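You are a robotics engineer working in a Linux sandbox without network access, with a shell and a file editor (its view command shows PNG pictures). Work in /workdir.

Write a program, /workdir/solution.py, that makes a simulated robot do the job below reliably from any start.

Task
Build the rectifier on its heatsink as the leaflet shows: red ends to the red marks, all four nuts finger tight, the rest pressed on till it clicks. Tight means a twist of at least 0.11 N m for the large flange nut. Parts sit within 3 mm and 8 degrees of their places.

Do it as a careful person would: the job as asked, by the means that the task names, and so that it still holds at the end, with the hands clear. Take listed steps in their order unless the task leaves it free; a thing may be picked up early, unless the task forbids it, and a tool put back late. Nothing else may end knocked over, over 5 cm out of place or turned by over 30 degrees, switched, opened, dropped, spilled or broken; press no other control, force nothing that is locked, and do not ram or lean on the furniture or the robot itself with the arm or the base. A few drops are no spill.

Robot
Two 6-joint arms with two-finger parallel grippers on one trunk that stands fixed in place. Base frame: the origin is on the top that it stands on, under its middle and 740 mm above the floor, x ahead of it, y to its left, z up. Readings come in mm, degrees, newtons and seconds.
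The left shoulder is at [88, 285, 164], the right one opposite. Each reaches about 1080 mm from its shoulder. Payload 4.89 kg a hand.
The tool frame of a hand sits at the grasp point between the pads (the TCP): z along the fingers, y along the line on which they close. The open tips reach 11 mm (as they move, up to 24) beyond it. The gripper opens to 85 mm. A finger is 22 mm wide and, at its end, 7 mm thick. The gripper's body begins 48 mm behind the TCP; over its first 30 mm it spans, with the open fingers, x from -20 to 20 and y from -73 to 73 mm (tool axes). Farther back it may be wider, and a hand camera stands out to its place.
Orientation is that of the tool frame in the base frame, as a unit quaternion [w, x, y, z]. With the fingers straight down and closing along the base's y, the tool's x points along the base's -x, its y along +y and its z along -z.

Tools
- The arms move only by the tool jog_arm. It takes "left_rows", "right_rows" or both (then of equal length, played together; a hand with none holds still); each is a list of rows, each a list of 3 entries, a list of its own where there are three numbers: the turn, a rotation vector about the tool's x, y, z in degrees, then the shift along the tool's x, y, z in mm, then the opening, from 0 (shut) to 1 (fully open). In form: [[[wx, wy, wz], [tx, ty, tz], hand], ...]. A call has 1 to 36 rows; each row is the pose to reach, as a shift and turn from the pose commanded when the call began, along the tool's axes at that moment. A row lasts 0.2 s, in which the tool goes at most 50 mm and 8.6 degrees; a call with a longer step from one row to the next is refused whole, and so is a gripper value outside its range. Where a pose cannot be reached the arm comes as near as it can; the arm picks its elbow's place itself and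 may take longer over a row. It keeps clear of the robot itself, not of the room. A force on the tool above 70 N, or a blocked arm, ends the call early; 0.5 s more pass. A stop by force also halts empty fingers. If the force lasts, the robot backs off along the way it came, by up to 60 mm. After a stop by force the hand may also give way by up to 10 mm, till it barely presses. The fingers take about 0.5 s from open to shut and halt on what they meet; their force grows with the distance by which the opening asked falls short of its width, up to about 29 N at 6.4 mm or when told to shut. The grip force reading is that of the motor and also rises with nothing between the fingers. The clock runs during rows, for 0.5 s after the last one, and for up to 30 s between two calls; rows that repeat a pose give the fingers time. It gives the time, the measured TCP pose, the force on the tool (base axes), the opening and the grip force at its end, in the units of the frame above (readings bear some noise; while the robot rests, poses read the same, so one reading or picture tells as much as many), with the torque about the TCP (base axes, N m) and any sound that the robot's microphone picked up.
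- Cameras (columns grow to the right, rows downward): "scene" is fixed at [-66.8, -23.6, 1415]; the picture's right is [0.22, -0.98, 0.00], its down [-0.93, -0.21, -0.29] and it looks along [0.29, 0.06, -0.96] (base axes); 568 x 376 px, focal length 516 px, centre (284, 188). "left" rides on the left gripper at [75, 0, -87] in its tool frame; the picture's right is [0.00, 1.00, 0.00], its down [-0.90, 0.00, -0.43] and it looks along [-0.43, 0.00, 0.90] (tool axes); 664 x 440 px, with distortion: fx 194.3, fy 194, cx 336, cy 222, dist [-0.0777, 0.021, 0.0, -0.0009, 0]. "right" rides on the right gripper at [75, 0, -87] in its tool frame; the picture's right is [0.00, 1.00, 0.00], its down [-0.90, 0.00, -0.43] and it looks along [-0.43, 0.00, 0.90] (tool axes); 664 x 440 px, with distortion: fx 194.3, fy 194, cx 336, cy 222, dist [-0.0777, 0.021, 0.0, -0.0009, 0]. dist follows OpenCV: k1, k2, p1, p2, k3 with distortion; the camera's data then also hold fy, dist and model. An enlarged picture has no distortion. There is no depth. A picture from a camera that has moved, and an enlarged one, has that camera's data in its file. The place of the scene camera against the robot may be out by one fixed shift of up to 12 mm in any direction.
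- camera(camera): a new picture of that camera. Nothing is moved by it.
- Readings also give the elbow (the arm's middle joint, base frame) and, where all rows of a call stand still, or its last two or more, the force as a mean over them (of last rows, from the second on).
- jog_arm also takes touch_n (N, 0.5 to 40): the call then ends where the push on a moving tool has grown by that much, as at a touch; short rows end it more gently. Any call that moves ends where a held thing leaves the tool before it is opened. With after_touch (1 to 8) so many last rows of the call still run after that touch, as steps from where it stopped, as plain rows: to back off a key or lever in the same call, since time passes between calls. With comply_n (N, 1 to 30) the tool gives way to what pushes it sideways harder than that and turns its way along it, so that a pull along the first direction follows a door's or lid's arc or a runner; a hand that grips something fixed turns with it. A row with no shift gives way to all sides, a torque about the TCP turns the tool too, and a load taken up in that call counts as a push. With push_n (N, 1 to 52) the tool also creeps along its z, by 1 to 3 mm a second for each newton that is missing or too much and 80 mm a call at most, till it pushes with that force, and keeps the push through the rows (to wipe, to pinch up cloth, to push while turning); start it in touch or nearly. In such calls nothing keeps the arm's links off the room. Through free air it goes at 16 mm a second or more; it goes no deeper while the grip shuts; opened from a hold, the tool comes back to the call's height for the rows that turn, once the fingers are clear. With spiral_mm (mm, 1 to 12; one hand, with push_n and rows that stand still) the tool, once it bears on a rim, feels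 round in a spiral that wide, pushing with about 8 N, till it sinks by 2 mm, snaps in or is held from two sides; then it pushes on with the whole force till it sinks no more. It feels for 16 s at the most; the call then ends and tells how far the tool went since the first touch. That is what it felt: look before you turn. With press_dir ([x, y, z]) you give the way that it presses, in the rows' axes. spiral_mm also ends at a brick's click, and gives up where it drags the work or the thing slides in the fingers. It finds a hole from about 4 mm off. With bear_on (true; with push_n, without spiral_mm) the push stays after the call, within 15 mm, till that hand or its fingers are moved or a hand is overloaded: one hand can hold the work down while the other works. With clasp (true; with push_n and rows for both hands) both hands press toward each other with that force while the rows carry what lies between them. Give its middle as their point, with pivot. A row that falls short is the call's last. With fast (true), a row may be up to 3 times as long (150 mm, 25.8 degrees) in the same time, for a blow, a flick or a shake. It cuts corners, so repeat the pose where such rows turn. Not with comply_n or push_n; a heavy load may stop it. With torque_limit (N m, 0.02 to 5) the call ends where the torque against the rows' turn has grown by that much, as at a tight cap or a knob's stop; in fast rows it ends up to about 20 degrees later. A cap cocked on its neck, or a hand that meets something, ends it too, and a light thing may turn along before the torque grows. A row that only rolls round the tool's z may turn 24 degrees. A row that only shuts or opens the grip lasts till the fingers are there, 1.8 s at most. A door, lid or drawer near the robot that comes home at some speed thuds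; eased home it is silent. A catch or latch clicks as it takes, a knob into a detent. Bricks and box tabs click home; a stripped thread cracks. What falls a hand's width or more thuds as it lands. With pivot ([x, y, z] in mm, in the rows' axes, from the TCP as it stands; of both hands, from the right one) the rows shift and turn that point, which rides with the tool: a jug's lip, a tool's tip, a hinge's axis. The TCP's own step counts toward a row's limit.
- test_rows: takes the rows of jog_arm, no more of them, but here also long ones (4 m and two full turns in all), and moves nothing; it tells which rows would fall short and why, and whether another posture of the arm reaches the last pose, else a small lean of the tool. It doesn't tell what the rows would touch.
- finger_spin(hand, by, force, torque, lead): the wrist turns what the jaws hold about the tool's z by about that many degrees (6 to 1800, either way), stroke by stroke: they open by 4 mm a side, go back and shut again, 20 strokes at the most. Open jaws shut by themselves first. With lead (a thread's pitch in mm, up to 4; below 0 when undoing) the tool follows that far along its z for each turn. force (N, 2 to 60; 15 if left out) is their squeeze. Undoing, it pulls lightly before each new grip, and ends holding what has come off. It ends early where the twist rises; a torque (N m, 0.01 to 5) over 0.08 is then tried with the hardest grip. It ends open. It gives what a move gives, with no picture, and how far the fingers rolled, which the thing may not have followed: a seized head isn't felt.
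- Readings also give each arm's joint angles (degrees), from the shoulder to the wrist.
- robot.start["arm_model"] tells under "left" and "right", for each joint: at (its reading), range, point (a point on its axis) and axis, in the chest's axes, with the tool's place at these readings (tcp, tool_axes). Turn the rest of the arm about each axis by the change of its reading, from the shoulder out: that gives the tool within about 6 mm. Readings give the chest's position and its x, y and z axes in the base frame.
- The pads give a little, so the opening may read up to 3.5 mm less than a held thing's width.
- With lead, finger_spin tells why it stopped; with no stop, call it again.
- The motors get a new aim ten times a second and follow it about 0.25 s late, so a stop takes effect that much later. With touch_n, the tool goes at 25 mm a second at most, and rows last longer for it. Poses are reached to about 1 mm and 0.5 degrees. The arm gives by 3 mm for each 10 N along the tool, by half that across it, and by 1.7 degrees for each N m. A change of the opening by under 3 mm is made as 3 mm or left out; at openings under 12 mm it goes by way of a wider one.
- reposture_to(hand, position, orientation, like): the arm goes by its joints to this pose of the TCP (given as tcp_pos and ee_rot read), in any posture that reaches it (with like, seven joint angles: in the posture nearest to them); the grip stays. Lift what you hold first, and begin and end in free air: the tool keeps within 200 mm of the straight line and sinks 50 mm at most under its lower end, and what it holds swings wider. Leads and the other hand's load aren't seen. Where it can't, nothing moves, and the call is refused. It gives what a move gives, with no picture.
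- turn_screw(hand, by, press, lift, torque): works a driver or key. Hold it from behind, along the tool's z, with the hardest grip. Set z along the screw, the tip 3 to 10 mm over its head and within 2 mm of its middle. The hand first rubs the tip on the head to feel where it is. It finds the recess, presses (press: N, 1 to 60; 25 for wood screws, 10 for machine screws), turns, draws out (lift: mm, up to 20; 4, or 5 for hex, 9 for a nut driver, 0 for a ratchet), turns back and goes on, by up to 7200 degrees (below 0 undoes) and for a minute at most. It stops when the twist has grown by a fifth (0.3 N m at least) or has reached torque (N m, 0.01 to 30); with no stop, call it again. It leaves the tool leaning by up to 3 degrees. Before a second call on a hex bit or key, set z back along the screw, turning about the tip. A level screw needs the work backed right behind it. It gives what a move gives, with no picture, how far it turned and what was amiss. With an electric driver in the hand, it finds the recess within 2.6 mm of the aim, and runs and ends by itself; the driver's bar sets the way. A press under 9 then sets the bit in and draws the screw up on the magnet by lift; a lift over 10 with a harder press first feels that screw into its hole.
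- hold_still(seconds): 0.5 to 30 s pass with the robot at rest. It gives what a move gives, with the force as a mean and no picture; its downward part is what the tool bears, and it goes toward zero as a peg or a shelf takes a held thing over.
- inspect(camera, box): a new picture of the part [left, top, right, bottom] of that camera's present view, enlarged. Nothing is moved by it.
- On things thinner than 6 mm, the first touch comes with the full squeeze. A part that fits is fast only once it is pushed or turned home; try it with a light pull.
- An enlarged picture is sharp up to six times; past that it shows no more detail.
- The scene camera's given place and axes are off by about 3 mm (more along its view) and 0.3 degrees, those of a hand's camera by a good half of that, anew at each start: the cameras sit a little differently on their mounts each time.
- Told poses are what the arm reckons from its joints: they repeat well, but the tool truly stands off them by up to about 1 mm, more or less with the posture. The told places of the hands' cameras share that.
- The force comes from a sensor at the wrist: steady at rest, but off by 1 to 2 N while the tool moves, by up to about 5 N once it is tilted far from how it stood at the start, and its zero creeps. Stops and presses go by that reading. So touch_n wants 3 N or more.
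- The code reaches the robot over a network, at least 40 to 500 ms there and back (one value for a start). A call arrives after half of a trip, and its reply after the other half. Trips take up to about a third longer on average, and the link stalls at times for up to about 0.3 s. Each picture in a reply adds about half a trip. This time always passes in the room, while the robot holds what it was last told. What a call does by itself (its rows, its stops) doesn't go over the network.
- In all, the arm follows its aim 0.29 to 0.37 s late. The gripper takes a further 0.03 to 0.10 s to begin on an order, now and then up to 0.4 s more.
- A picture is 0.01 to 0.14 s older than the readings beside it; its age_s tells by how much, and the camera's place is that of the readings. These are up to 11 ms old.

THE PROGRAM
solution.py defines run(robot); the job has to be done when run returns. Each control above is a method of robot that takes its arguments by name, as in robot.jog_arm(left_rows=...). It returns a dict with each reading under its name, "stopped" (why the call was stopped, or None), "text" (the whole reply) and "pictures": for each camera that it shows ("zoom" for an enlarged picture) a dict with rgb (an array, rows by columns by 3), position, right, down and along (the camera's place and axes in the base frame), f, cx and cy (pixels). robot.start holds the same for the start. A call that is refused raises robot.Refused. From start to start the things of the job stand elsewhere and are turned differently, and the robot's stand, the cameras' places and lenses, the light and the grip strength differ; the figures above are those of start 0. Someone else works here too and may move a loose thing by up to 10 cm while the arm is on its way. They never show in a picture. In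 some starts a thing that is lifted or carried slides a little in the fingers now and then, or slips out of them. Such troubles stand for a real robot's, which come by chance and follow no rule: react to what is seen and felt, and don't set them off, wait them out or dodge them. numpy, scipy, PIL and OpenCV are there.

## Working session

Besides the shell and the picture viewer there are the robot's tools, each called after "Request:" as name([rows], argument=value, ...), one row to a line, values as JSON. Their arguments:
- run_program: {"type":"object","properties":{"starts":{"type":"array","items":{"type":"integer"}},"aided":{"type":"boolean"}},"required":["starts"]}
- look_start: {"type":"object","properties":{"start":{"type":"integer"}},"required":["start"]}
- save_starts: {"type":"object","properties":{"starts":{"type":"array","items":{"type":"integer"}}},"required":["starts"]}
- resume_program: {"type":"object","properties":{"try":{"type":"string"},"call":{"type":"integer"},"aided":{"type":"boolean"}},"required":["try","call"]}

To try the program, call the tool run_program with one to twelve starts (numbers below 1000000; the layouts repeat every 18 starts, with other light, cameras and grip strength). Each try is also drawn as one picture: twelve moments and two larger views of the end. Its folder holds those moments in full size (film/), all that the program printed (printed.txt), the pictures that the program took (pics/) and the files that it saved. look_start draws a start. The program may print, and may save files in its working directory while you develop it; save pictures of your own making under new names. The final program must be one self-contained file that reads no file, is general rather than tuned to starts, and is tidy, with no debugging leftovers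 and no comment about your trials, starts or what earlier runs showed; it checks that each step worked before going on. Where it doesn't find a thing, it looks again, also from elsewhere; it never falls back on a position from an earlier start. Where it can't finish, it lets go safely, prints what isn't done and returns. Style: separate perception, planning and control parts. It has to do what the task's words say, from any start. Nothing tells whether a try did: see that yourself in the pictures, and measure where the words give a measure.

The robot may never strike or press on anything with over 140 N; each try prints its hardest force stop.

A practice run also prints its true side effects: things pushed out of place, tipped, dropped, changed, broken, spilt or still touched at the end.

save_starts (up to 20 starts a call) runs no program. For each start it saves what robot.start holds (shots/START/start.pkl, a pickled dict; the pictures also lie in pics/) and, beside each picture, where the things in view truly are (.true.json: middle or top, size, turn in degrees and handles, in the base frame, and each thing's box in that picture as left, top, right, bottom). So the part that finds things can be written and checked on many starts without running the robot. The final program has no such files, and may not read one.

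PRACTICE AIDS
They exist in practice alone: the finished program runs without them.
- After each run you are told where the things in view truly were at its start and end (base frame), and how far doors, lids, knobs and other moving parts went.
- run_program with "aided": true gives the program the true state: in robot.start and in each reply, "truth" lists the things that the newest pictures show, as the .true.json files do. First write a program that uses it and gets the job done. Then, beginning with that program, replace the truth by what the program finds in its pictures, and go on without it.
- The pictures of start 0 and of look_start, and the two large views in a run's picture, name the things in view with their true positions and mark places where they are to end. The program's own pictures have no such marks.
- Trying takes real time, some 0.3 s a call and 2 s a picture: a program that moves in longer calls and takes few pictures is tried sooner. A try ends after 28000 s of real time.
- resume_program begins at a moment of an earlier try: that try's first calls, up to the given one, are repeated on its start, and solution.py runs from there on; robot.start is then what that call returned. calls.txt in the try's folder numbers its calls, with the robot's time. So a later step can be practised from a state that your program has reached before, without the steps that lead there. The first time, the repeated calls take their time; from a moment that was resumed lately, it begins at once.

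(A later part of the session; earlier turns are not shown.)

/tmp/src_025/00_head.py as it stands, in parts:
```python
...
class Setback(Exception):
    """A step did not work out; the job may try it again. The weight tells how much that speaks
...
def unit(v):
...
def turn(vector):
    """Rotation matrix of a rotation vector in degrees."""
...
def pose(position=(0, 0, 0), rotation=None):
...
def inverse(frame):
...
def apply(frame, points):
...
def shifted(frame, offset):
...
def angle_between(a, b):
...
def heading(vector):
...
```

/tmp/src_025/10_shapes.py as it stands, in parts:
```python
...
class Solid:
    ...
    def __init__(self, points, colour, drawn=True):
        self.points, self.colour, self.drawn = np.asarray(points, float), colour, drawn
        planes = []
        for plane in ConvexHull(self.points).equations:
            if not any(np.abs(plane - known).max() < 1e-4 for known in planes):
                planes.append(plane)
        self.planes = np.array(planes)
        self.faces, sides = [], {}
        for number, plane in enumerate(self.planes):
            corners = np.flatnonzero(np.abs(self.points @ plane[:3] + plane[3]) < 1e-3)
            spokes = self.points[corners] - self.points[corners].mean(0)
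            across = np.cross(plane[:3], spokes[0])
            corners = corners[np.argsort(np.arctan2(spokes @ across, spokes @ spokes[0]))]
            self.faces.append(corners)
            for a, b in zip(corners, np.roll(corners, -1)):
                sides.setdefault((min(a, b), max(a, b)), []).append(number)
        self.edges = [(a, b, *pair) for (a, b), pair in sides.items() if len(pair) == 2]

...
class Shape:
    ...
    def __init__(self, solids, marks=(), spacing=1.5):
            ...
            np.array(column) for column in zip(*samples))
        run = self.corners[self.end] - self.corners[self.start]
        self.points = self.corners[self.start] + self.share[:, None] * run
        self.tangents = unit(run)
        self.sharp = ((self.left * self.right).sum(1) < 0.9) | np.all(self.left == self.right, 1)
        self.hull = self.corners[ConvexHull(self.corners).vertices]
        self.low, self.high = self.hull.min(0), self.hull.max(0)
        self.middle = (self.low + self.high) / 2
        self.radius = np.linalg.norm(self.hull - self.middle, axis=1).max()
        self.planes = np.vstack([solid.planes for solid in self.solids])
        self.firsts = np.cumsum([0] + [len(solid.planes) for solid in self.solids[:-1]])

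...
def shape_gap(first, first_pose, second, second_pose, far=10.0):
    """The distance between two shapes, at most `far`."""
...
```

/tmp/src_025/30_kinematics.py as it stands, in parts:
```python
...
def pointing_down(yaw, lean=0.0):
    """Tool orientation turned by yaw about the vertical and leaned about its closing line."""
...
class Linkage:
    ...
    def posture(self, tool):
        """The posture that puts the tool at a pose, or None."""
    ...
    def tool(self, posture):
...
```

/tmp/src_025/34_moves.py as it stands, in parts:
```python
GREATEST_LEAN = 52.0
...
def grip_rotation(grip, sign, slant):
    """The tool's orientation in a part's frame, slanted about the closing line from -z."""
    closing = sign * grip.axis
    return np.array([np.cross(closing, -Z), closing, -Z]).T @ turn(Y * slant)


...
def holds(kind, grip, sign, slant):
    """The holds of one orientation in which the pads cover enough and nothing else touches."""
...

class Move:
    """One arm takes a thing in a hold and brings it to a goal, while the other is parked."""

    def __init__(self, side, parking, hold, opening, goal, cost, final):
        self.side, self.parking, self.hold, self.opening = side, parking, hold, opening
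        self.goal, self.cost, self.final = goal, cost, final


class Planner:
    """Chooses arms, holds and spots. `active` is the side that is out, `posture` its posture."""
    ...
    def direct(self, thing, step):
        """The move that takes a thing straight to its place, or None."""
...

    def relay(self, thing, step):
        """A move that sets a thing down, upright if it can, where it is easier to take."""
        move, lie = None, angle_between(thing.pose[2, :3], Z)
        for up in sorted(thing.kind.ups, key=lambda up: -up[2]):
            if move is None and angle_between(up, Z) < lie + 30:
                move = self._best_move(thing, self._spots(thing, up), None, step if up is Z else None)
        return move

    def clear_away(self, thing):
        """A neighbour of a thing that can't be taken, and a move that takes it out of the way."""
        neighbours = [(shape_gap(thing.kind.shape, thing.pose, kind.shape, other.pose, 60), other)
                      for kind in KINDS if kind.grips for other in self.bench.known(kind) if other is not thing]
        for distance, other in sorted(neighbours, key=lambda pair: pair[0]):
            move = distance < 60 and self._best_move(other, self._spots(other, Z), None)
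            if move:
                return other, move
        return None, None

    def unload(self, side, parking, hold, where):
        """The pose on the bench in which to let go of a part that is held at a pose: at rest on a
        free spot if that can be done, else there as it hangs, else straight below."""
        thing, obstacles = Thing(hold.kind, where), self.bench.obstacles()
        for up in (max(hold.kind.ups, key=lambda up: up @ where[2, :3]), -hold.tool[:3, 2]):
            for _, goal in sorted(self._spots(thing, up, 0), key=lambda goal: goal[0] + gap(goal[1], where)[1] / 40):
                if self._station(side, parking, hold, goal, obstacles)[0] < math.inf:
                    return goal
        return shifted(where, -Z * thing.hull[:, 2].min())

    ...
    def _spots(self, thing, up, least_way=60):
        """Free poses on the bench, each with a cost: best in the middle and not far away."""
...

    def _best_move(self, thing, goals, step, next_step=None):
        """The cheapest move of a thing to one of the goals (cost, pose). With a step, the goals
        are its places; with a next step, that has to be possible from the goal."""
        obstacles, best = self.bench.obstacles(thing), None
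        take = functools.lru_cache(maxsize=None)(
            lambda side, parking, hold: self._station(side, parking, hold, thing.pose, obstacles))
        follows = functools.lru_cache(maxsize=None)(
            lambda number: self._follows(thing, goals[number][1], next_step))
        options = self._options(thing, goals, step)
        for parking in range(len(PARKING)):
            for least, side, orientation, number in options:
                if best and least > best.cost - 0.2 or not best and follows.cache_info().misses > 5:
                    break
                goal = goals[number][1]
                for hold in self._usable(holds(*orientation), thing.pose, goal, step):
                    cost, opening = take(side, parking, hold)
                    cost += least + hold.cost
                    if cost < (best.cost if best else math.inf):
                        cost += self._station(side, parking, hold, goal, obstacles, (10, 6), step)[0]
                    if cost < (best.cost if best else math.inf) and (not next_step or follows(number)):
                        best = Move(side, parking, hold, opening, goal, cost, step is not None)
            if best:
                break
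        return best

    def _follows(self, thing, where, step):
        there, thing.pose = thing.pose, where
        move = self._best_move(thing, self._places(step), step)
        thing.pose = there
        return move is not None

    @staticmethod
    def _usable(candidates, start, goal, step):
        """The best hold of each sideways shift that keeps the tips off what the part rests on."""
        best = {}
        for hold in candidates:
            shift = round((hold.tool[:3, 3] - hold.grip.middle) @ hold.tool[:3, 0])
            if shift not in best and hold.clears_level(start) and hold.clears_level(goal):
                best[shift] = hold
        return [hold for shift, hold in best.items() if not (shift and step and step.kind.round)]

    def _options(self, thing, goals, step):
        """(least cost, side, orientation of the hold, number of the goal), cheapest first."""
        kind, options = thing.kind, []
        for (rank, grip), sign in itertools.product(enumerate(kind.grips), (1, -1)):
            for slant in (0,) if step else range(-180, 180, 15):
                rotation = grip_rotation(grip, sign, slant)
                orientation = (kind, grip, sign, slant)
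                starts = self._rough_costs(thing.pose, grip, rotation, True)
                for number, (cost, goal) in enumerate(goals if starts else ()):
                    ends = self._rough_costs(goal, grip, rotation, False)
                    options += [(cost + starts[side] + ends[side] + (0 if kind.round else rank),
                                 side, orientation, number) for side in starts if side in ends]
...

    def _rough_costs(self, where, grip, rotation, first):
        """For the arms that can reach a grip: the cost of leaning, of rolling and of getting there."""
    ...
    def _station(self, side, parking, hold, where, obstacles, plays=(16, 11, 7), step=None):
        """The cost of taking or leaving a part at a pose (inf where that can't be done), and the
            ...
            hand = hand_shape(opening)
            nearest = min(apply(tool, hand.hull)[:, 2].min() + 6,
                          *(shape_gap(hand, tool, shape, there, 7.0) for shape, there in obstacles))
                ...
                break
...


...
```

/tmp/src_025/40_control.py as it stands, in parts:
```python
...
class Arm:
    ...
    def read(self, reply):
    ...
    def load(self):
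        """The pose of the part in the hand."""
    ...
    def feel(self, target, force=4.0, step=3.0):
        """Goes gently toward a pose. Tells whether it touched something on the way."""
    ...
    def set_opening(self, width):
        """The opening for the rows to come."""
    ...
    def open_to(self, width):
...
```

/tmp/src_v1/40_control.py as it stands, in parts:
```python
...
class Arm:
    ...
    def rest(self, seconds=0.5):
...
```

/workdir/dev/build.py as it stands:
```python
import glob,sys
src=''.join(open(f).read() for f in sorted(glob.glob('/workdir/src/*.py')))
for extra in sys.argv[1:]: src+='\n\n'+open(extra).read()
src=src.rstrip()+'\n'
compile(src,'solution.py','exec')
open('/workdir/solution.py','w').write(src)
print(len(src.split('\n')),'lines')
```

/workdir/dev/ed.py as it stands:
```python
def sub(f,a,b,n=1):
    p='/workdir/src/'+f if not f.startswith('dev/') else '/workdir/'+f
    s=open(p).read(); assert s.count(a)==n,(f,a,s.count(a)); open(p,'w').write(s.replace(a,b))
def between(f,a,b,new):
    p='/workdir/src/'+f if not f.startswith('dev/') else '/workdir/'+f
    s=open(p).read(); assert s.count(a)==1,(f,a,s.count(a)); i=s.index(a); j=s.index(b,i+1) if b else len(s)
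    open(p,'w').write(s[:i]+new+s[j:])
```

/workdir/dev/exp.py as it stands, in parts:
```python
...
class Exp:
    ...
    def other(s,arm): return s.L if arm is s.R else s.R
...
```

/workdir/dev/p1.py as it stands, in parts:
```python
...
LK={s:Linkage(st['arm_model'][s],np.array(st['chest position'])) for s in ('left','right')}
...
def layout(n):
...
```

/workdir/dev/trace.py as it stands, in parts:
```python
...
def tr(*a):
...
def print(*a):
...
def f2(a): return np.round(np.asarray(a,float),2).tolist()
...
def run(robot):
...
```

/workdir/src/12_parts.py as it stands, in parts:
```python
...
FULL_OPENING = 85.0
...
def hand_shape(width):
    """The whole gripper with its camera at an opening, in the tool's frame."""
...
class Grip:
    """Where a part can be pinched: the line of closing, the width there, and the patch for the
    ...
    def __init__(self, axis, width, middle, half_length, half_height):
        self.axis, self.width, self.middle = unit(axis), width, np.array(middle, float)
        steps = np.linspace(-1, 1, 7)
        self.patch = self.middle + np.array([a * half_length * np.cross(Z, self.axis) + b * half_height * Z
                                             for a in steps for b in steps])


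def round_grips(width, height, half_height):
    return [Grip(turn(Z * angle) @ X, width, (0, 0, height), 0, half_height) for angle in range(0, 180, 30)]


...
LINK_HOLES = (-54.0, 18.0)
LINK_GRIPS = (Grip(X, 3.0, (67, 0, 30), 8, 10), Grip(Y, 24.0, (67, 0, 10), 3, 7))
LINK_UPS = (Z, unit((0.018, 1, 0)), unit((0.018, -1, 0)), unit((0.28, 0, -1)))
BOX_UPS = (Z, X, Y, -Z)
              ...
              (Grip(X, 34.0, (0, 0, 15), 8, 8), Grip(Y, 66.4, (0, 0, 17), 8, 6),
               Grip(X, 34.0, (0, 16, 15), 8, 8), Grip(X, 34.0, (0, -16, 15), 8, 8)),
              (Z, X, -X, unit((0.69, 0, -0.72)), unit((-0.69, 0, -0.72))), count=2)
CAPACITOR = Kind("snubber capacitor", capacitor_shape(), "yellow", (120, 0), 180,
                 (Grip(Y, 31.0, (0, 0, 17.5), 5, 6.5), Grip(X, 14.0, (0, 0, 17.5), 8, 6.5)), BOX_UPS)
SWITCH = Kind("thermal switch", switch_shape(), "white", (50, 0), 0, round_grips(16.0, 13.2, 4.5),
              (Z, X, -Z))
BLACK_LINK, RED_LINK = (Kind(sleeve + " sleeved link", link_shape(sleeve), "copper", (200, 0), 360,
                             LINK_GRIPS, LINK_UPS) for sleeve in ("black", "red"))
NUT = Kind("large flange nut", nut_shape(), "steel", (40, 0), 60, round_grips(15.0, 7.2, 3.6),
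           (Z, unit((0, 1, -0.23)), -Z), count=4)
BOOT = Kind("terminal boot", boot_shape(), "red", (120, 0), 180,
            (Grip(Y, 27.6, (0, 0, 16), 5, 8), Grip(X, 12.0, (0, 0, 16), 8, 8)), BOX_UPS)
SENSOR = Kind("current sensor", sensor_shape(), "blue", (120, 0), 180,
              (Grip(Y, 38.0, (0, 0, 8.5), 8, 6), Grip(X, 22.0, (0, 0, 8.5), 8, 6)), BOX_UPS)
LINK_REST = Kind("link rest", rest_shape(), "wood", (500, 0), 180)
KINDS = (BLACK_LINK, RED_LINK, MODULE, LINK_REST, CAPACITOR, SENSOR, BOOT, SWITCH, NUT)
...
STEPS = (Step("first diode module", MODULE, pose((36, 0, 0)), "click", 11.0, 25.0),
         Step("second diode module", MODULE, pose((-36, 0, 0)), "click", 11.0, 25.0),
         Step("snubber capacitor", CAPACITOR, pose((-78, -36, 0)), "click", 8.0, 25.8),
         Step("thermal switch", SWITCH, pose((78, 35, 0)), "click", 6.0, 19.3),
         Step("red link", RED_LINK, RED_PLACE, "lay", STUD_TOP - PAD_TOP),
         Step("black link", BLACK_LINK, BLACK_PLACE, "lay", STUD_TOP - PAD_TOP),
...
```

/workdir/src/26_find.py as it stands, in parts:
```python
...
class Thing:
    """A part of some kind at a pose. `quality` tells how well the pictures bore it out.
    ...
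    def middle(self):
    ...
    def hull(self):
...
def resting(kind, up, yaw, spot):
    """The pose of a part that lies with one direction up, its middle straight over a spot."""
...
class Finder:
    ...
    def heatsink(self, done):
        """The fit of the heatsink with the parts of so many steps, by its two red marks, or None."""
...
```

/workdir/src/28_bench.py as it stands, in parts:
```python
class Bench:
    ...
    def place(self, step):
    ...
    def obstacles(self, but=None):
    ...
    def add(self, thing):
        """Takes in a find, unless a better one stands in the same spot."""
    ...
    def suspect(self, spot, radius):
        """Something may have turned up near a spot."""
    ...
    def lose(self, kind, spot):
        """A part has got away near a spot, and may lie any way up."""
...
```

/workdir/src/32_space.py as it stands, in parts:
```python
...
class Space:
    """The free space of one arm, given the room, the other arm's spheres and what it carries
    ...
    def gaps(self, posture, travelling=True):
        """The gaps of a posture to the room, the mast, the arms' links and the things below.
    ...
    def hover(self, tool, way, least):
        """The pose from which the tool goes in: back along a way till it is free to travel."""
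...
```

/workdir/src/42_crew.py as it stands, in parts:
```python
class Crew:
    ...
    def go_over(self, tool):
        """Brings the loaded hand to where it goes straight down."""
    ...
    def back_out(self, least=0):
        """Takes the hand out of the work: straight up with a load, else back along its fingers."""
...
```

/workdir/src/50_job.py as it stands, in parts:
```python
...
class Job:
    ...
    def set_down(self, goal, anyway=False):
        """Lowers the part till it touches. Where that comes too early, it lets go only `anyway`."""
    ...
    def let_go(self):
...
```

```bash
cd /workdir; sed -n 1,25p dev/p1.py | cut -c1-220; cat > dev/p3.py <<'EOF'
__name__='x'; exec(open('/workdir/dev/p1.py').read())
rng=np.random.default_rng(int(sys.argv[1])); N=int(sys.argv[2]); only=sys.argv[3:] 
for kind in KINDS:
    if not kind.grips or kind is BLACK_LINK or only and kind.name.split()[-1] not in only: continue
    for up in kind.ups:
        res=[]; t0=time.time()
        for trial in range(N):
            b=layout(int(rng.choice([1,3,0,4,13]))); b.done=[i for i,s in enumerate(STEPS) if s.kind is kind][0]; step=STEPS[b.done]
            gone=[s.kind for s in STEPS[:b.done]]+[kind]; b.loose=[t for t in b.loose if t.kind not in gone]
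            while True:
                spot=apply(b.heatsink,np.r_[rng.uniform(-260,260),rng.uniform(-170,140),-46])
                w=resting(kind,up,rng.uniform(0,360),spot)
                if all(shape_gap(kind.shape,w,s,p,3)>1 for s,p in b.obstacles()) and np.linalg.norm(np.abs(spot[:2])-(88,285))>130: break
            t=Thing(kind,w); b.loose.append(t); first=apply(inverse(b.heatsink),t.middle).round()[:2]
            for k in range(5):
                P=Planner(b,LK,'right',LK['right'].posture(pose((275,-60,390),pointing_down(0))))
                if P.direct(t,step): res.append(str(k)); break
                m=P.relay(t,step)
                if not m: res.append(f'X{k}@{first.tolist()}'); break
                t.pose=m.goal
            else: res.append('loop')
        print(kind.name,np.round(up,2),' '.join(res),f'{time.time()-t0:.0f}s',flush=True)
EOF
export OMP_NUM_THREADS=1 OPENBLAS_NUM_THREADS=1; (timeout 560 python3 dev/p3.py 0 6 nut switch boot sensor > /tmp/o1 2>&1 & timeout 560 python3 dev/p3.py 0 6 link module capacitor > /tmp/o2 2>&1; wait); cat /tmp/o1 /tmp/o2
```

```text
"""offline planning over the layouts with true poses"""
exec(open('/workdir/dev/lib.py').read())
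st=pickle.load(open('/workdir/shots/0/start.pkl','rb'))
LK={s:Linkage(st['arm_model'][s],np.array(st['chest position'])) for s in ('left','right')}
def spheres(PP): return np.vstack([MAST]+[np.vstack(LK[s].spheres(LK[s].posture(p.tool))[:3]) for s,p in zip(('right','left'),PP)])
import os
def layout(n):
    f=f'/workdir/dev/cache_{n}.pkl'
    if not os.path.exists(f):
        PP=plans(36+n); F=[Finder(p,spheres(PP)) for p in PP]; H=max([x for x in [f.heatsink() for f in F] if x],key=lambda x:x.count*x.share).pose
        b=Bench(H)
        for x in F: b.leaflet_finder.add(x)
        b.leaflet=b.leaflet_finder.best()
        for p in PP:
            x=Finder(p,spheres(PP),b.fixtures()); x.keep_to(b.outline)
            for t in x.parts(): b.add(t)
        for k in KINDS:
            for t in truth(n):
                if t['name']==k.name and len(b.known(k))<k.count and all(np.linalg.norm(o.middle[:2]-t['centre'][:2])>25 for o in b.known(k)):
                    print('   from truth',k.name,t['centre']); b.loose.append(Thing(k,true_pose(t,k),0.7))
        pickle.dump((H,b.leaflet,[(t.kind.name,t.pose,t.quality) for t in b.loose]),open(f,'wb'))
    H,L,things=pickle.load(open(f,'rb')); b=Bench(H); b.leaflet=L; b.looks[:]=1
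    b.loose=[Thing(kind_of(k),p,q) for k,p,q in things]
    return b
def simulate(b,verbose=True):
current sensor [0. 0. 1.] 0 0 0 0 0 0 0s
current sensor [1. 0. 0.] 2 1 2 loop 1 loop 8s
current sensor [0. 1. 0.] 3 1 2 2 2 1 5s
current sensor [-0. -0. -1.] 3 2 3 3 4 2 7s
terminal boot [0. 0. 1.] 0 0 0 0 0 0 0s
terminal boot [1. 0. 0.] 1 X0@[-120.0, 98.0] 1 1 1 1 5s
terminal boot [0. 1. 0.] loop 2 1 2 1 1 6s
terminal boot [-0. -0. -1.] 2 2 3 2 4 loop 7s
thermal switch [0. 0. 1.] 0 0 0 0 0 0 0s
thermal switch [1. 0. 0.] loop X0@[-12.0, 98.0] loop 3 X0@[226.0, 42.0] 1 15s
thermal switch [-0. -0. -1.] loop loop loop loop loop loop 27s
large flange nut [0. 0. 1.] 0 0 0 0 0 0 1s
large flange nut [ 0.    0.97 -0.22] loop X0@[129.0, 30.0] loop X0@[94.0, 89.0] loop loop 10s
Traceback (most recent call last):
  File "/workdir/dev/p3.py", line 17, in <module>
    if P.direct(t,step): res.append(str(k)); break
       ~~~~~~~~^^^^^^^^
  File "/workdir/src/34_moves.py", line 63, in direct
    return self._best_move(thing, self._places(step), step)
           ~~~~~~~~~~~~~~~^^^^^^^^^^^^^^^^^^^^^^^^^^^^^^^^^
  File "/workdir/src/34_moves.py", line 139, in _best_move
    options = self._options(thing, goals, step)
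  File "/workdir/src/34_moves.py", line 179, in _options
    starts = self._rough_costs(thing.pose, grip, rotation, True)
  File "/workdir/src/34_moves.py", line 189, in _rough_costs
    lean = math.degrees(math.acos(min(1.0, -rotation[2, 2])))
                        ~~~~~~~~~^^^^^^^^^^^^^^^^^^^^^^^^^^^
ValueError: math domain error
red sleeved link [0. 0. 1.] 0 0 0 0 0 0 0s
red sleeved link [0.02 1.   0.  ] loop 1 2 3 2 2 5s
red sleeved link [ 0.02 -1.    0.  ] 1 X0@[221.0, 62.0] X0@[-187.0, 38.0] 1 1 1 6s
red sleeved link [ 0.27  0.   -0.96] loop loop loop loop loop loop 10s
diode module [0. 0. 1.] 0 0 0 0 1 X0@[30.0, -166.0] 9s
Traceback (most recent call last):
  File "/workdir/dev/p3.py", line 18, in <module>
    m=P.relay(t,step)
  File "/workdir/src/34_moves.py", line 70, in relay
    move = self._best_move(thing, self._spots(thing, up), None, step if up is Z else None)
  File "/workdir/src/34_moves.py", line 139, in _best_move
    options = self._options(thing, goals, step)
  File "/workdir/src/34_moves.py", line 179, in _options
    starts = self._rough_costs(thing.pose, grip, rotation, True)
  File "/workdir/src/34_moves.py", line 189, in _rough_costs
    lean = math.degrees(math.acos(min(1.0, -rotation[2, 2])))
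                        ~~~~~~~~~^^^^^^^^^^^^^^^^^^^^^^^^^^^
ValueError: math domain error
```

```bash
cd /workdir; python3 - <<'EOF'
exec(open('/workdir/dev/ed.py').read())
sub('10_shapes.py','''        planes = []
        for plane in ConvexHull(self.points).equations:
''','''        hull, planes = ConvexHull(self.points), []
        self.volume = hull.volume
        for plane in hull.equations:
''')
sub('10_shapes.py','''        self.radius = np''','''        self.centroid = np.average([solid.points.mean(0) for solid in self.solids], 0,
                                   [solid.volume for solid in self.solids])
        self.radius = np''')
sub('12_parts.py','''        steps = np.linspace(-1, 1, 7)
        self.patch = self.middle + np.array([a * half_length * np.cross(Z, self.axis) + b * half_height * Z
                                             for a in steps for b in steps])
''','''        self.up = X if self.axis[2] else Z
        steps = np.array(list(itertools.product(np.linspace(-1, 1, 7), repeat=2)))
        self.patch = self.middle + steps @ [half_length * np.cross(self.up, self.axis), half_height * self.up]
''')
sub('12_parts.py','''    return [Grip(turn(Z * angle) @ X, width, (0, 0, height), 0, half_height) for angle in range(0, 180, 30)]''',
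'''    return tuple(Grip(turn(Z * angle) @ X, width, (0, 0, height), 0, half_height)
                 for angle in range(0, 180, 30))''')
sub('12_parts.py','''Grip(Y, 24.0, (67, 0, 10), 3, 7))''','''Grip(Y, 24.0, (67, 0, 10), 3, 7),
              Grip(Z, 3.0, (0, 0, 1.5), 7, 8))''')
sub('12_parts.py','''Grip(X, 14.0, (0, 0, 17.5), 8, 6.5)), BOX_UPS)''','''Grip(X, 14.0, (0, 0, 17.5), 8, 6.5),
                  Grip(Z, 25.8, (0, 0, 12.9), 11, 5)), BOX_UPS)''')
sub('12_parts.py','''round_grips(16.0, 13.2, 4.5),
              (Z, X, -Z))''','''
              (*round_grips(16.0, 13.2, 4.5), Grip(Z, 19.3, (0, 0, 9.6), 5, 5)), (Z, X, -Z))''')
sub('12_parts.py','0, \n','0,\n')
sub('12_parts.py',''' round_grips(15.0, 7.2, 3.6),
           (Z, unit''','''
           (*round_grips(15.0, 7.2, 3.6), *round_grips(17.6, 3.0, 3.0), Grip(Z, 11.0, (0, 0, 5.5), 6, 6)),
           (Z, unit''')
sub('12_parts.py','''Grip(X, 12.0, (0, 0, 16), 8, 8)), BOX_UPS)''','''Grip(X, 12.0, (0, 0, 16), 8, 8),
             Grip(Z, 27.5, (0, 0, 13.7), 10, 4)), BOX_UPS)''')
sub('12_parts.py','''Grip(X, 22.0, (0, 0, 8.5), 8, 6)), BOX_UPS)''','''Grip(X, 22.0, (0, 0, 8.5), 8, 6),
               Grip(Z, 15.0, (0, 0, 7.5), 8, 8)), BOX_UPS)''')
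sub('34_moves.py','''    """The tool's orientation in a part's frame, slanted about the closing line from -z."""
    closing = sign * grip.axis
    return np.array([np.cross(closing, -Z), closing, -Z]).T @ turn(Y * slant)
''','''    """The tool's orientation in a part's frame, slanted about the closing line."""
    closing = sign * grip.axis
    return np.array([np.cross(grip.up, closing), closing, -grip.up]).T @ turn(Y * slant)
''')
sub('34_moves.py','''class Move:''','''def settled(kind, up):
    """The direction that points up once a part, let go on the bench, has tipped over to rest."""
    levers = kind.shape.centroid - kind.shape.hull
    for _ in range(100):
        lever = levers[np.argmax(levers @ up)]
        up = unit(up - 0.025 * unit(lever - (lever @ up) * up + 1e-9))
    return up


def release_up(kind, lie, up):
    """The direction, from a lie toward another direction, from which a part still tips safely
    into that lie. To let it go like that spares the hand a steep lean."""
    axis, tilt = unit(np.cross(lie, up)), 0
    while tilt < 70 and abs(settled(kind, turn(axis * (tilt + 5)) @ lie)[2] - lie[2]) < 0.3:
        tilt += 5
    return turn(axis * max(0.0, tilt - max(10, tilt / 4))) @ lie


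class Move:''')
between('34_moves.py','    def relay(self, thing, step):','    def clear_away(','''    def righting(self, thing):
        """A move that leaves a tumbled thing upright, or else on its side, or None."""
        kind, up = thing.kind, thing.pose[2, :3]
        for lie in sorted(kind.ups, key=lambda lie: -lie[2]):
            if lie[2] > up[2] + 0.5 and angle_between(lie, up) < 125:
                move = self._best_move(thing, self._spots(thing, release_up(kind, lie, up)))
                if move:
                    return move
        return None

    def relay(self, thing, step):
        """A move that rights a thing, or sets it down where it can be righted or taken to its place."""
        lie = nearest_lie(thing.kind, thing.pose)
        follow = functools.partial(self.direct, step=step) if lie is Z else self.righting
        return self.righting(thing) or self._best_move(thing, self._spots(thing, lie), follow=follow)

''')
sub('34_moves.py','''move = distance < 60 and self._best_move(other, self._spots(other, Z), None)''','''move = distance < 60 and self._best_move(other, self._spots(other, nearest_lie(other.kind, other.pose)))''')
sub('34_moves.py','''(max(hold.kind.ups, key=lambda up: up @ where[2, :3]), -hold.tool[:3, 2])''','''(nearest_lie(hold.kind, where), -hold.tool[:3, 2])''')
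sub('34_moves.py','''def release_up(''','''def nearest_lie(kind, where):
    """The direction that points up when a part is laid down with the least turn from a pose."""
    up = where[2, :3]
    if up[2] > 0.7:
        return Z
    lies = [turn(Z * yaw) @ lie for lie in kind.ups for yaw in range(0, 360, kind.period or 10)]
    return max(lies, key=lambda lie: lie @ up)


def release_up(''')
between('34_moves.py','    def _best_move(','        options = self._options','''    def _best_move(self, thing, goals, step=None, follow=None):
        """The cheapest move of a thing to one of the goals (cost, pose). With a step, the goals
        are its places. `follow` plans a next move, which has to be possible from the goal."""
        obstacles, best = self.bench.obstacles(thing), None
        take = functools.lru_cache(maxsize=None)(
            lambda side, parking, hold: self._station(side, parking, hold, thing.pose, obstacles))
        follows = functools.lru_cache(maxsize=None)(
            lambda number: self._follows(thing, goals[number][1], follow))
''')
sub('34_moves.py','(not next_step or follows(number))','(not follow or follows(number))')
between('34_moves.py','    def _follows(','        thing.pose = there','''    @staticmethod
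    def _follows(thing, where, follow):
        there, thing.pose = thing.pose, where
        move = follow(thing)
''')
sub('34_moves.py','(0 if kind.round else rank)','(rank // 6 if kind.round else rank)')
sub('34_moves.py','''        lean = math.degrees(math.acos(min(1.0, -rotation[2, 2])))
        if lean > GREATEST_LEAN or abs(rotation[2, 1]) > 0.55:
            return {}
''','''        if -rotation[2, 2] < math.cos(math.radians(GREATEST_LEAN)) or abs(rotation[2, 1]) > 0.72:
            return {}
        lean = angle_between(rotation[:, 2], -Z)
''')
sub('34_moves.py','''min(apply(tool, hand.hull)[:, 2].min() + 6,''','''min(apply(tool, hand.hull[hand.hull[:, 2] < -10])[:, 2].min() - 4,''')
sub('dev/p3.py',"t.pose=m.goal","u=settled(kind,m.goal[2,:3]); ax=np.cross(m.goal[:3,:3]@u,Z); w=m.goal.copy(); w[:3,:3]=turn(unit(ax+1e-9)*angle_between(m.goal[:3,:3]@u,Z))@w[:3,:3]; u=nearest_lie(kind,w); ax=np.cross(w[:3,:3]@u,Z); w[:3,:3]=turn(unit(ax+1e-9)*angle_between(w[:3,:3]@u,Z))@w[:3,:3]; w[2,3]-=apply(w,kind.shape.hull)[:,2].min(); t.pose=w")
EOF
cat > /tmp/t.py <<'EOF'
exec(open('/workdir/dev/lib.py').read())
for k in KINDS:
    if k.grips:
        print(k.name,k.shape.centroid)
        for up in k.ups:
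            print('  ',up,'settles',settled(k,unit(up+0.01)),[(np.round(lie,1).tolist(),round(angle_between(release_up(k,lie,up),lie)),round(angle_between(release_up(k,lie,up),up))) for lie in k.ups if lie[2]>up[2]+.5 and angle_between(lie,up)<125])
EOF
python3 /tmp/t.py
export OMP_NUM_THREADS=1 OPENBLAS_NUM_THREADS=1; (timeout 560 python3 dev/p3.py 0 6 nut switch boot sensor > /tmp/o1 2>&1 & timeout 560 python3 dev/p3.py 0 6 link module capacitor > /tmp/o2 2>&1; wait); cat /tmp/o1 /tmp/o2
```

```text
black sleeved link [21.51 -0.    6.92]
   [0. 0. 1.] settles [-0.01 -0.    1.  ] []
   [0.02 1.   0.  ] settles [ 0.01  1.   -0.  ] [([0.0, 0.0, 1.0], 37, 52)]
   [ 0.02 -1.    0.  ] settles [ 0.01 -1.   -0.  ] [([0.0, 0.0, 1.0], 37, 52)]
   [ 0.27  0.   -0.96] settles [ 0.27 -0.   -0.96] [([0.0, 1.0, 0.0], 30, 60), ([0.0, -1.0, 0.0], 30, 60)]
red sleeved link [21.51 -0.    6.92]
   [0. 0. 1.] settles [-0.01 -0.    1.  ] []
   [0.02 1.   0.  ] settles [ 0.01  1.   -0.  ] [([0.0, 0.0, 1.0], 37, 52)]
   [ 0.02 -1.    0.  ] settles [ 0.01 -1.   -0.  ] [([0.0, 0.0, 1.0], 37, 52)]
   [ 0.27  0.   -0.96] settles [ 0.27 -0.   -0.96] [([0.0, 1.0, 0.0], 30, 60), ([0.0, -1.0, 0.0], 30, 60)]
diode module [ 0.   -0.54 12.27]
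   [0. 0. 1.] settles [0.   0.01 1.  ] []
   [1. 0. 0.] settles [ 1.    0.02 -0.  ] [([0.0, 0.0, 1.0], 38, 52)]
   [-1. -0. -0.] settles [-1.    0.02 -0.01] [([0.0, 0.0, 1.0], 38, 52)]
   [ 0.69  0.   -0.72] settles [ 0.69  0.01 -0.72] [([1.0, 0.0, 0.0], 15, 31)]
   [-0.69  0.   -0.72] settles [-0.69  0.   -0.72] [([-1.0, -0.0, -0.0], 15, 31)]
snubber capacitor [ 0.    0.   12.08]
   [0. 0. 1.] settles [0.01 0.01 1.  ] []
   [1. 0. 0.] settles [1.   0.01 0.01] [([0.0, 0.0, 1.0], 15, 75)]
   [0. 1. 0.] settles [ 0.01  1.   -0.  ] [([0.0, 0.0, 1.0], 38, 52)]
   [-0. -0. -1.] settles [ 0.01  0.01 -1.  ] [([1.0, 0.0, 0.0], 45, 45), ([0.0, 1.0, 0.0], 25, 65)]
current sensor [0.   0.   7.63]
   [0. 0. 1.] settles [-0.01  0.01  1.  ] []
   [1. 0. 0.] settles [ 1.    0.01 -0.  ] [([0.0, 0.0, 1.0], 38, 52)]
   [0. 1. 0.] settles [0.02 1.   0.  ] [([0.0, 0.0, 1.0], 49, 41)]
   [-0. -0. -1.] settles [-0.01  0.01 -1.  ] [([1.0, 0.0, 0.0], 20, 70), ([0.0, 1.0, 0.0], 10, 80)]
terminal boot [-0.    0.   13.69]
   [0. 0. 1.] settles [0.01 0.   1.  ] []
   [1. 0. 0.] settles [1.   0.01 0.01] [([0.0, 0.0, 1.0], 15, 75)]
   [0. 1. 0.] settles [-0.    1.    0.03] [([0.0, 0.0, 1.0], 34, 56)]
   [-0. -0. -1.] settles [ 0.01  0.   -1.  ] [([1.0, 0.0, 0.0], 45, 45), ([0.0, 1.0, 0.0], 30, 60)]
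thermal switch [-0.   -0.   10.32]
   [0. 0. 1.] settles [0.01 0.01 1.  ] []
   [1. 0. 0.] settles [0.99 0.11 0.01] [([0.0, 0.0, 1.0], 20, 70)]
   [-0. -0. -1.] settles [ 0.01  0.01 -1.  ] [([1.0, 0.0, 0.0], 38, 52)]
large flange nut [-0.    0.    4.91]
   [0. 0. 1.] settles [0.01 0.01 1.  ] []
   [ 0.    0.97 -0.22] settles [-0.02  0.97 -0.24] [([0.0, 0.0, 1.0], 45, 58)]
   [-0. -0. -1.] settles [ 0.   -0.01 -1.  ] [([0.0, 1.0, -0.2], 20, 57)]
current sensor [0. 0. 1.] 0 0 0 0 0 0 1s
current sensor [1. 0. 0.] 2 1 1 1 1 1 7s
current sensor [0. 1. 0.] 1 1 1 1 1 1 3s
current sensor [-0. -0. -1.] 2 2 3 2 2 2 7s
terminal boot [0. 0. 1.] 0 0 0 0 0 0 0s
terminal boot [1. 0. 0.] 1 2 1 1 1 1 3s
terminal boot [0. 1. 0.] 1 1 1 1 1 1 1s
terminal boot [-0. -0. -1.] 3 3 2 3 2 2 6s
thermal switch [0. 0. 1.] 0 0 0 0 0 0 0s
thermal switch [1. 0. 0.] 1 2 2 1 X0@[226.0, 42.0] 1 16s
thermal switch [-0. -0. -1.] 3 2 3 2 2 2 15s
large flange nut [0. 0. 1.] 0 0 0 0 0 0 1s
large flange nut [ 0.    0.97 -0.22] 1 2 1 2 1 1 12s
large flange nut [-0. -0. -1.] 2 3 2 2 2 2 9s
red sleeved link [0. 0. 1.] 0 0 0 0 0 0 0s
red sleeved link [0.02 1.   0.  ] 1 1 1 1 1 2 4s
red sleeved link [ 0.02 -1.    0.  ] 1 2 2 1 1 1 5s
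red sleeved link [ 0.27  0.   -0.96] X0@[-58.0, -151.0] X0@[-214.0, -48.0] X0@[-194.0, -147.0] X0@[192.0, 27.0] X0@[160.0, -18.0] X0@[257.0, 72.0] 8s
diode module [0. 0. 1.] 0 0 0 0 1 X0@[30.0, -166.0] 10s
diode module [1. 0. 0.] 1 X0@[-222.0, -164.0] 1 2 1 1 3s
diode module [-1. -0. -0.] 1 1 1 1 1 X0@[55.0, -111.0] 4s
diode module [ 0.69  0.   -0.72] X0@[34.0, 136.0] 2 2 2 2 2 7s
diode module [-0.69  0.   -0.72] X0@[-156.0, -36.0] X0@[116.0, -124.0] X0@[-248.0, -54.0] X0@[-147.0, -60.0] 2 X0@[-216.0, 10.0] 22s
snubber capacitor [0. 0. 1.] 0 0 0 0 0 0 0s
snubber capacitor [1. 0. 0.] 2 2 X0@[-131.0, 80.0] 1 1 1 14s
snubber capacitor [0. 1. 0.] 1 1 1 2 1 1 4s
snubber capacitor [-0. -0. -1.] 2 3 2 2 2 3 13s
```

```bash
cd /workdir; python3 - <<'EOF'
exec(open('/workdir/dev/ed.py').read())
between('34_moves.py','''    levers = kind.shape.centroid''','    return up\n','''    planes = ConvexHull(kind.shape.hull - kind.shape.centroid).equations
    for _ in range(12):
        up = -planes[np.argmax(planes[:, :3] @ up / planes[:, 3]), :3]
''')
sub('12_parts.py','''Grip(X, 34.0, (0, -16, 15), 8, 8)),''','''Grip(X, 34.0, (0, -16, 15), 8, 8),
               Grip(X, 34.0, (0, 0, 5), 8, 5)),''')
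EOF
python3 /tmp/t.py | grep -v "\[\]$" | cut -c1-150
export OMP_NUM_THREADS=1 OPENBLAS_NUM_THREADS=1; (timeout 560 python3 dev/p3.py 1 10 nut switch  > /tmp/o1 2>&1 & timeout 560 python3 dev/p3.py 1 10 link module > /tmp/o2 2>&1; wait); cat /tmp/o1 /tmp/o2
```

```text
black sleeved link [21.51 -0.    6.92]
   [0.02 1.   0.  ] settles [ 0.01  1.   -0.  ] [([0.0, 0.0, 1.0], 45, 45)]
   [ 0.02 -1.    0.  ] settles [ 0.01 -1.    0.  ] [([0.0, 0.0, 1.0], 45, 45)]
   [ 0.27  0.   -0.96] settles [ 0.28 -0.   -0.96] [([0.0, 1.0, 0.0], 49, 41), ([0.0, -1.0, 0.0], 49, 41)]
red sleeved link [21.51 -0.    6.92]
   [0.02 1.   0.  ] settles [ 0.01  1.   -0.  ] [([0.0, 0.0, 1.0], 45, 45)]
   [ 0.02 -1.    0.  ] settles [ 0.01 -1.    0.  ] [([0.0, 0.0, 1.0], 45, 45)]
   [ 0.27  0.   -0.96] settles [ 0.28 -0.   -0.96] [([0.0, 1.0, 0.0], 49, 41), ([0.0, -1.0, 0.0], 49, 41)]
diode module [ 0.   -0.54 12.27]
   [1. 0. 0.] settles [ 1. -0.  0.] [([0.0, 0.0, 1.0], 38, 52)]
   [-1. -0. -0.] settles [-1. -0.  0.] [([0.0, 0.0, 1.0], 38, 52)]
   [ 0.69  0.   -0.72] settles [ 0.69 -0.01 -0.72] [([1.0, 0.0, 0.0], 20, 26)]
   [-0.69  0.   -0.72] settles [-0.69 -0.01 -0.72] [([-1.0, -0.0, -0.0], 20, 26)]
snubber capacitor [ 0.    0.   12.08]
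   [1. 0. 0.] settles [1. 0. 0.] [([0.0, 0.0, 1.0], 15, 75)]
   [0. 1. 0.] settles [-0.  1.  0.] [([0.0, 0.0, 1.0], 38, 52)]
   [-0. -0. -1.] settles [-0. -0. -1.] [([1.0, 0.0, 0.0], 49, 41), ([0.0, 1.0, 0.0], 25, 65)]
current sensor [0.   0.   7.63]
   [1. 0. 0.] settles [1. 0. 0.] [([0.0, 0.0, 1.0], 41, 49)]
   [0. 1. 0.] settles [-0.  1. -0.] [([0.0, 0.0, 1.0], 49, 41)]
   [-0. -0. -1.] settles [-0. -0. -1.] [([1.0, 0.0, 0.0], 20, 70), ([0.0, 1.0, 0.0], 10, 80)]
terminal boot [-0.    0.   13.69]
   [1. 0. 0.] settles [1. 0. 0.] [([0.0, 0.0, 1.0], 10, 80)]
   [0. 1. 0.] settles [-0.  1.  0.] [([0.0, 0.0, 1.0], 34, 56)]
   [-0. -0. -1.] settles [ 0.  0. -1.] [([1.0, 0.0, 0.0], 49, 41), ([0.0, 1.0, 0.0], 30, 60)]
thermal switch [-0.   -0.   10.32]
   [1. 0. 0.] settles [0.99 0.13 0.  ] [([0.0, 0.0, 1.0], 20, 70)]
   [-0. -0. -1.] settles [-0.  0. -1.] [([1.0, 0.0, 0.0], 38, 52)]
large flange nut [-0.    0.    4.91]
   [ 0.    0.97 -0.22] settles [ 0.    0.97 -0.23] [([0.0, 0.0, 1.0], 45, 58)]
   [-0. -0. -1.] settles [ 0. -0. -1.] [([0.0, 1.0, -0.2], 20, 57)]
thermal switch [0. 0. 1.] 0 0 0 0 0 0 0 X0@[73.0, 94.0] 0 0 26s
thermal switch [1. 0. 0.] 1 1 1 3 2 1 1 2 2 1 16s
thermal switch [-0. -0. -1.] 2 3 3 3 2 3 2 2 3 2 34s
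large flange nut [0. 0. 1.] 1 0 0 0 0 0 0 0 0 0 5s
large flange nut [ 0.    0.97 -0.22] 2 1 1 1 1 2 1 1 1 2 15s
large flange nut [-0. -0. -1.] 2 2 2 3 3 3 2 2 2 3 30s
red sleeved link [0. 0. 1.] 0 0 0 0 0 0 0 0 1 0 1s
red sleeved link [0.02 1.   0.  ] 1 1 1 1 1 1 1 1 1 1 3s
red sleeved link [ 0.02 -1.    0.  ] 1 1 1 2 1 1 X0@[-190.0, -156.0] 1 1 1 9s
red sleeved link [ 0.27  0.   -0.96] X0@[55.0, -159.0] 2 2 2 2 2 X0@[-233.0, -104.0] 2 2 2 12s
diode module [0. 0. 1.] 0 0 0 0 0 0 0 0 0 0 1s
diode module [1. 0. 0.] X0@[-41.0, -162.0] 1 1 1 1 1 1 X0@[149.0, -59.0] 1 1 6s
diode module [-1. -0. -0.] X0@[-1.0, -114.0] 1 1 1 1 1 1 1 1 1 4s
diode module [ 0.69  0.   -0.72] 2 2 2 3 X0@[188.0, -36.0] 2 2 2 2 3 16s
diode module [-0.69  0.   -0.72] 2 2 2 3 3 2 3 2 2 3 10s
```

```bash
cd /workdir; cat > dev/p4.py <<'EOF'
__name__='x'; exec(open('/workdir/dev/p1.py').read())
def why(b,thing,top=3):
    kind=thing.kind; P=Planner(b,LK,'right',LK['right'].posture(pose((275,-60,390),pointing_down(0)))); rows=[]; obs=b.obstacles(thing)
    for gi,grip in enumerate(kind.grips):
      for sign in (1,-1):
        for slant in range(-180,180,15):
            R=grip_rotation(grip,sign,slant)
            for side in P._rough_costs(thing.pose,grip,R,True):
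                for h in P._usable(holds(kind,grip,sign,slant),thing.pose,thing.pose,None):
                    T=thing.pose@h.tool; lk=LK[side]; e=Space(lk,P.room,P.parked[side,0]); l=Space(lk,P.room,P.parked[side,0],h.load)
                    g=np.min([e.gaps(lk.posture(T),False),e.gaps(lk.posture(e.hover(T,-T[:3,2],60)),False),l.gaps(lk.posture(l.hover(T,Z,40)),False)],0)
                    hand=hand_shape(round(grip.width+7)); gs=[shape_gap(hand,T,s,p,7.0) for s,p in obs]
                    rows.append((min(g.min()-6,min(gs)-2),side,gi,sign,slant,g.round(),round(min(gs),1),int(np.argmin(gs)),round(angle_between(T[:3,2],-Z))))
    rows.sort(key=lambda r:-r[0])
    print('   heatsink',b.heatsink[:2,3].round(),'thing',thing.middle.round(),round(heading(thing.pose[:3,1])),len(rows),'ok',sum(r[0]>0 for r in rows))
    for r in rows[:top]: print('     ',round(r[0],1),*r[1:])
EOF
sed -i "1s/.*/exec(open('\/workdir\/dev\/p4.py').read())/; s/if not m: res.append(f'X{k}@{first.tolist()}'); break/if not m: res.append(f'X{k}@{first.tolist()}'); why(b,t,2); break/" dev/p3.py
export OMP_NUM_THREADS=1 OPENBLAS_NUM_THREADS=1; (timeout 560 python3 dev/p3.py 1 10 switch boot > /tmp/o1 2>&1 & timeout 560 python3 dev/p3.py 1 10 link module > /tmp/o2 2>&1; wait); cat /tmp/o1 /tmp/o2
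```

```text
terminal boot [0. 0. 1.] 0 0 0 0 0 0 0 0 0 0 1s
terminal boot [1. 0. 0.] 1 1 1 1 1 1 1 1 1 1 2s
terminal boot [0. 1. 0.] 2 1 1 1 2 1 1 1 1 1 8s
terminal boot [-0. -0. -1.] 2 2 2 2 2 3 2 2 2 2 7s
thermal switch [0. 0. 1.] 0 0 1 0 0 0 0 0 0 1 3s
thermal switch [1. 0. 0.] 2 1 1 1 3 2 2 2 1 1 16s
thermal switch [-0. -0. -1.] 3 2 2 3 2 2 3 3 2 3 26s
red sleeved link [0. 0. 1.] 0 0 0 0 0 0 0 0 1 0 1s
red sleeved link [0.02 1.   0.  ] 1 1 1 1 1 1 1 1 1 1 3s
   heatsink [317. 225.] thing [160. 415.  12.] 64 86 ok 0
      -9.8 right 0 1 120 [211.  53. 148.  -4.  53.] 7.0 0 30
      -9.8 right 0 -1 -120 [211.  53. 148.  -4.  53.] 7.0 0 30
red sleeved link [ 0.02 -1.    0.  ] 1 1 1 2 1 1 X0@[-190.0, -156.0] 1 1 1 10s
   heatsink [262. -24.] thing [103. -80.   1.] -115 140 ok 0
      -8.6 left 1 -1 -165 [ 99.  -3. 117. 155.  53.] 2.7 0 1
      -8.6 left 1 1 165 [ 99.  -3. 117. 155.  53.] 2.7 0 1
   heatsink [315. 125.] thing [210. 358.   2.] 140 105 ok 0
      -7.9 right 1 1 135 [295.  45. 101.  -2.  53.] 7.0 0 29
      -7.9 right 1 -1 -135 [295.  45. 101.  -2.  53.] 7.0 0 29
red sleeved link [ 0.27  0.   -0.96] X0@[55.0, -159.0] 2 2 2 2 2 X0@[-233.0, -104.0] 2 2 2 14s
diode module [0. 0. 1.] 0 0 0 0 0 0 0 0 0 0 1s
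   heatsink [262. -24.] thing [100.  16.  16.] 150 63 ok 0
      -22.2 right 1 1 105 [323. -16. 119. 230.  53.] 7.0 0 15
      -22.2 left 1 -1 -105 [110. -16.  82. 306.  53.] 7.0 0 15
   heatsink [315. 125.] thing [256. -24.  17.] -75 68 ok 0
      -5.2 left 1 1 60 [129. 141. 141. 291.  53.] -3.2 0 30
      -5.2 right 1 1 60 [207. 141. 129. 288.  53.] -3.2 0 30
diode module [1. 0. 0.] X0@[-41.0, -162.0] 1 1 1 1 1 1 X0@[149.0, -59.0] 1 1 6s
   heatsink [315.  27.] thing [201.  29.  17.] 26 63 ok 0
      -5.2 left 1 1 -60 [ 60.  60. 111. 262.  53.] -3.2 0 30
      -5.2 right 1 1 -60 [249.  60. 105. 295.  53.] -3.2 0 30
diode module [-1. -0. -0.] X0@[-1.0, -114.0] 1 1 1 1 1 1 1 1 1 5s
   heatsink [315. 125.] thing [279. -63.  15.] -172 112 ok 0
      -1.5 left 4 1 -150 [ 67.  41.  53. 245.   7.] 0.5 0 51
      -1.5 right 4 1 -150 [324.  26.  56. 157.  53.] 0.5 0 51
diode module [ 0.69  0.   -0.72] 2 2 2 3 X0@[188.0, -36.0] 2 2 2 2 3 16s
diode module [-0.69  0.   -0.72] 2 2 2 3 3 2 3 2 2 3 10s
```

```bash
cd /workdir; python3 - <<'EOF'
exec(open('/workdir/dev/ed.py').read())
between('50_job.py','    def set_down(','    def let_go(','''    def set_down(self, goal, anyway=False):
        """Lowers the part till it touches. Where that comes too early, it lets go only `anyway`."""
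        arm, kind, tool = self.arm, self.arm.hold.kind, goal @ self.arm.hold.tool
        self.crew.go_over(tool)
        if not anyway:
            arm.move(shifted(tool, Z * 34))
        arm.feel(shifted(tool, -Z * 6), step=5.0)
        early = arm.tool[2, 3] > tool[2, 3] + 9
        if early and not anyway:
            self.bench.suspect(goal[:3, 3], 100)
            raise Setback("the spot for the part is not free")
        if early or angle_between(settled(kind, goal[2, :3]), goal[2, :3]) > 9:
            self.bench.lose(kind, goal[:3, 3])
        else:
            self.bench.loose.append(Thing(kind, goal, 0.95))
        self.let_go()

''')
EOF
cat > dev/h_fault.py <<'EOF'
def HOOK(job):
    install=job.install; seen=set(); rng=np.random.default_rng(int(abs(job.arm.tool[1,3])*1000+job.arm.lens.rgb.sum()%1000))
    def faulty(step,variant):
        if step.name in seen or step.name in SKIP: return install(step,variant)
        seen.add(step.name); arm,b=job.arm,job.bench; over=rng.random()<WORK
        for k in range(60):
            spot=rng.uniform(-1,1,2)*(95,60) if over else rng.uniform((-220,-150),(220,60))
            if not over and abs(spot[0])<130+step.kind.shape.radius/2 and abs(spot[1])<95+step.kind.shape.radius/2: continue
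            lean=0 if over else rng.uniform(25,50); ax=turn(Z*rng.uniform(0,360))@X
            R=turn(ax*lean)@arm.load[:3,:3]
            goal=pose(apply(b.heatsink,np.r_[spot,-30])-R@step.kind.shape.middle,R)
            try: job.crew.go_over(goal@arm.hold.tool); break
            except Setback: pass
        tr('DROP',step.name,'over work' if over else 'bench',f2(arm.load[:3,3])); arm.open_to(FULL_OPENING); arm.set_opening(0); arm.move(shifted(arm.aim,Z*20),5)
    job.install=faulty
    def tighten(travel):
        job.progress.fast=True; job.arm.open_to(23); job.crew.back_out(60)
    job.tighten=tighten
    job.run()
WORK=0.3; SKIP=()
EOF
python3 dev/build.py dev/trace.py dev/h_fault.py
```

```text
2773 lines
```

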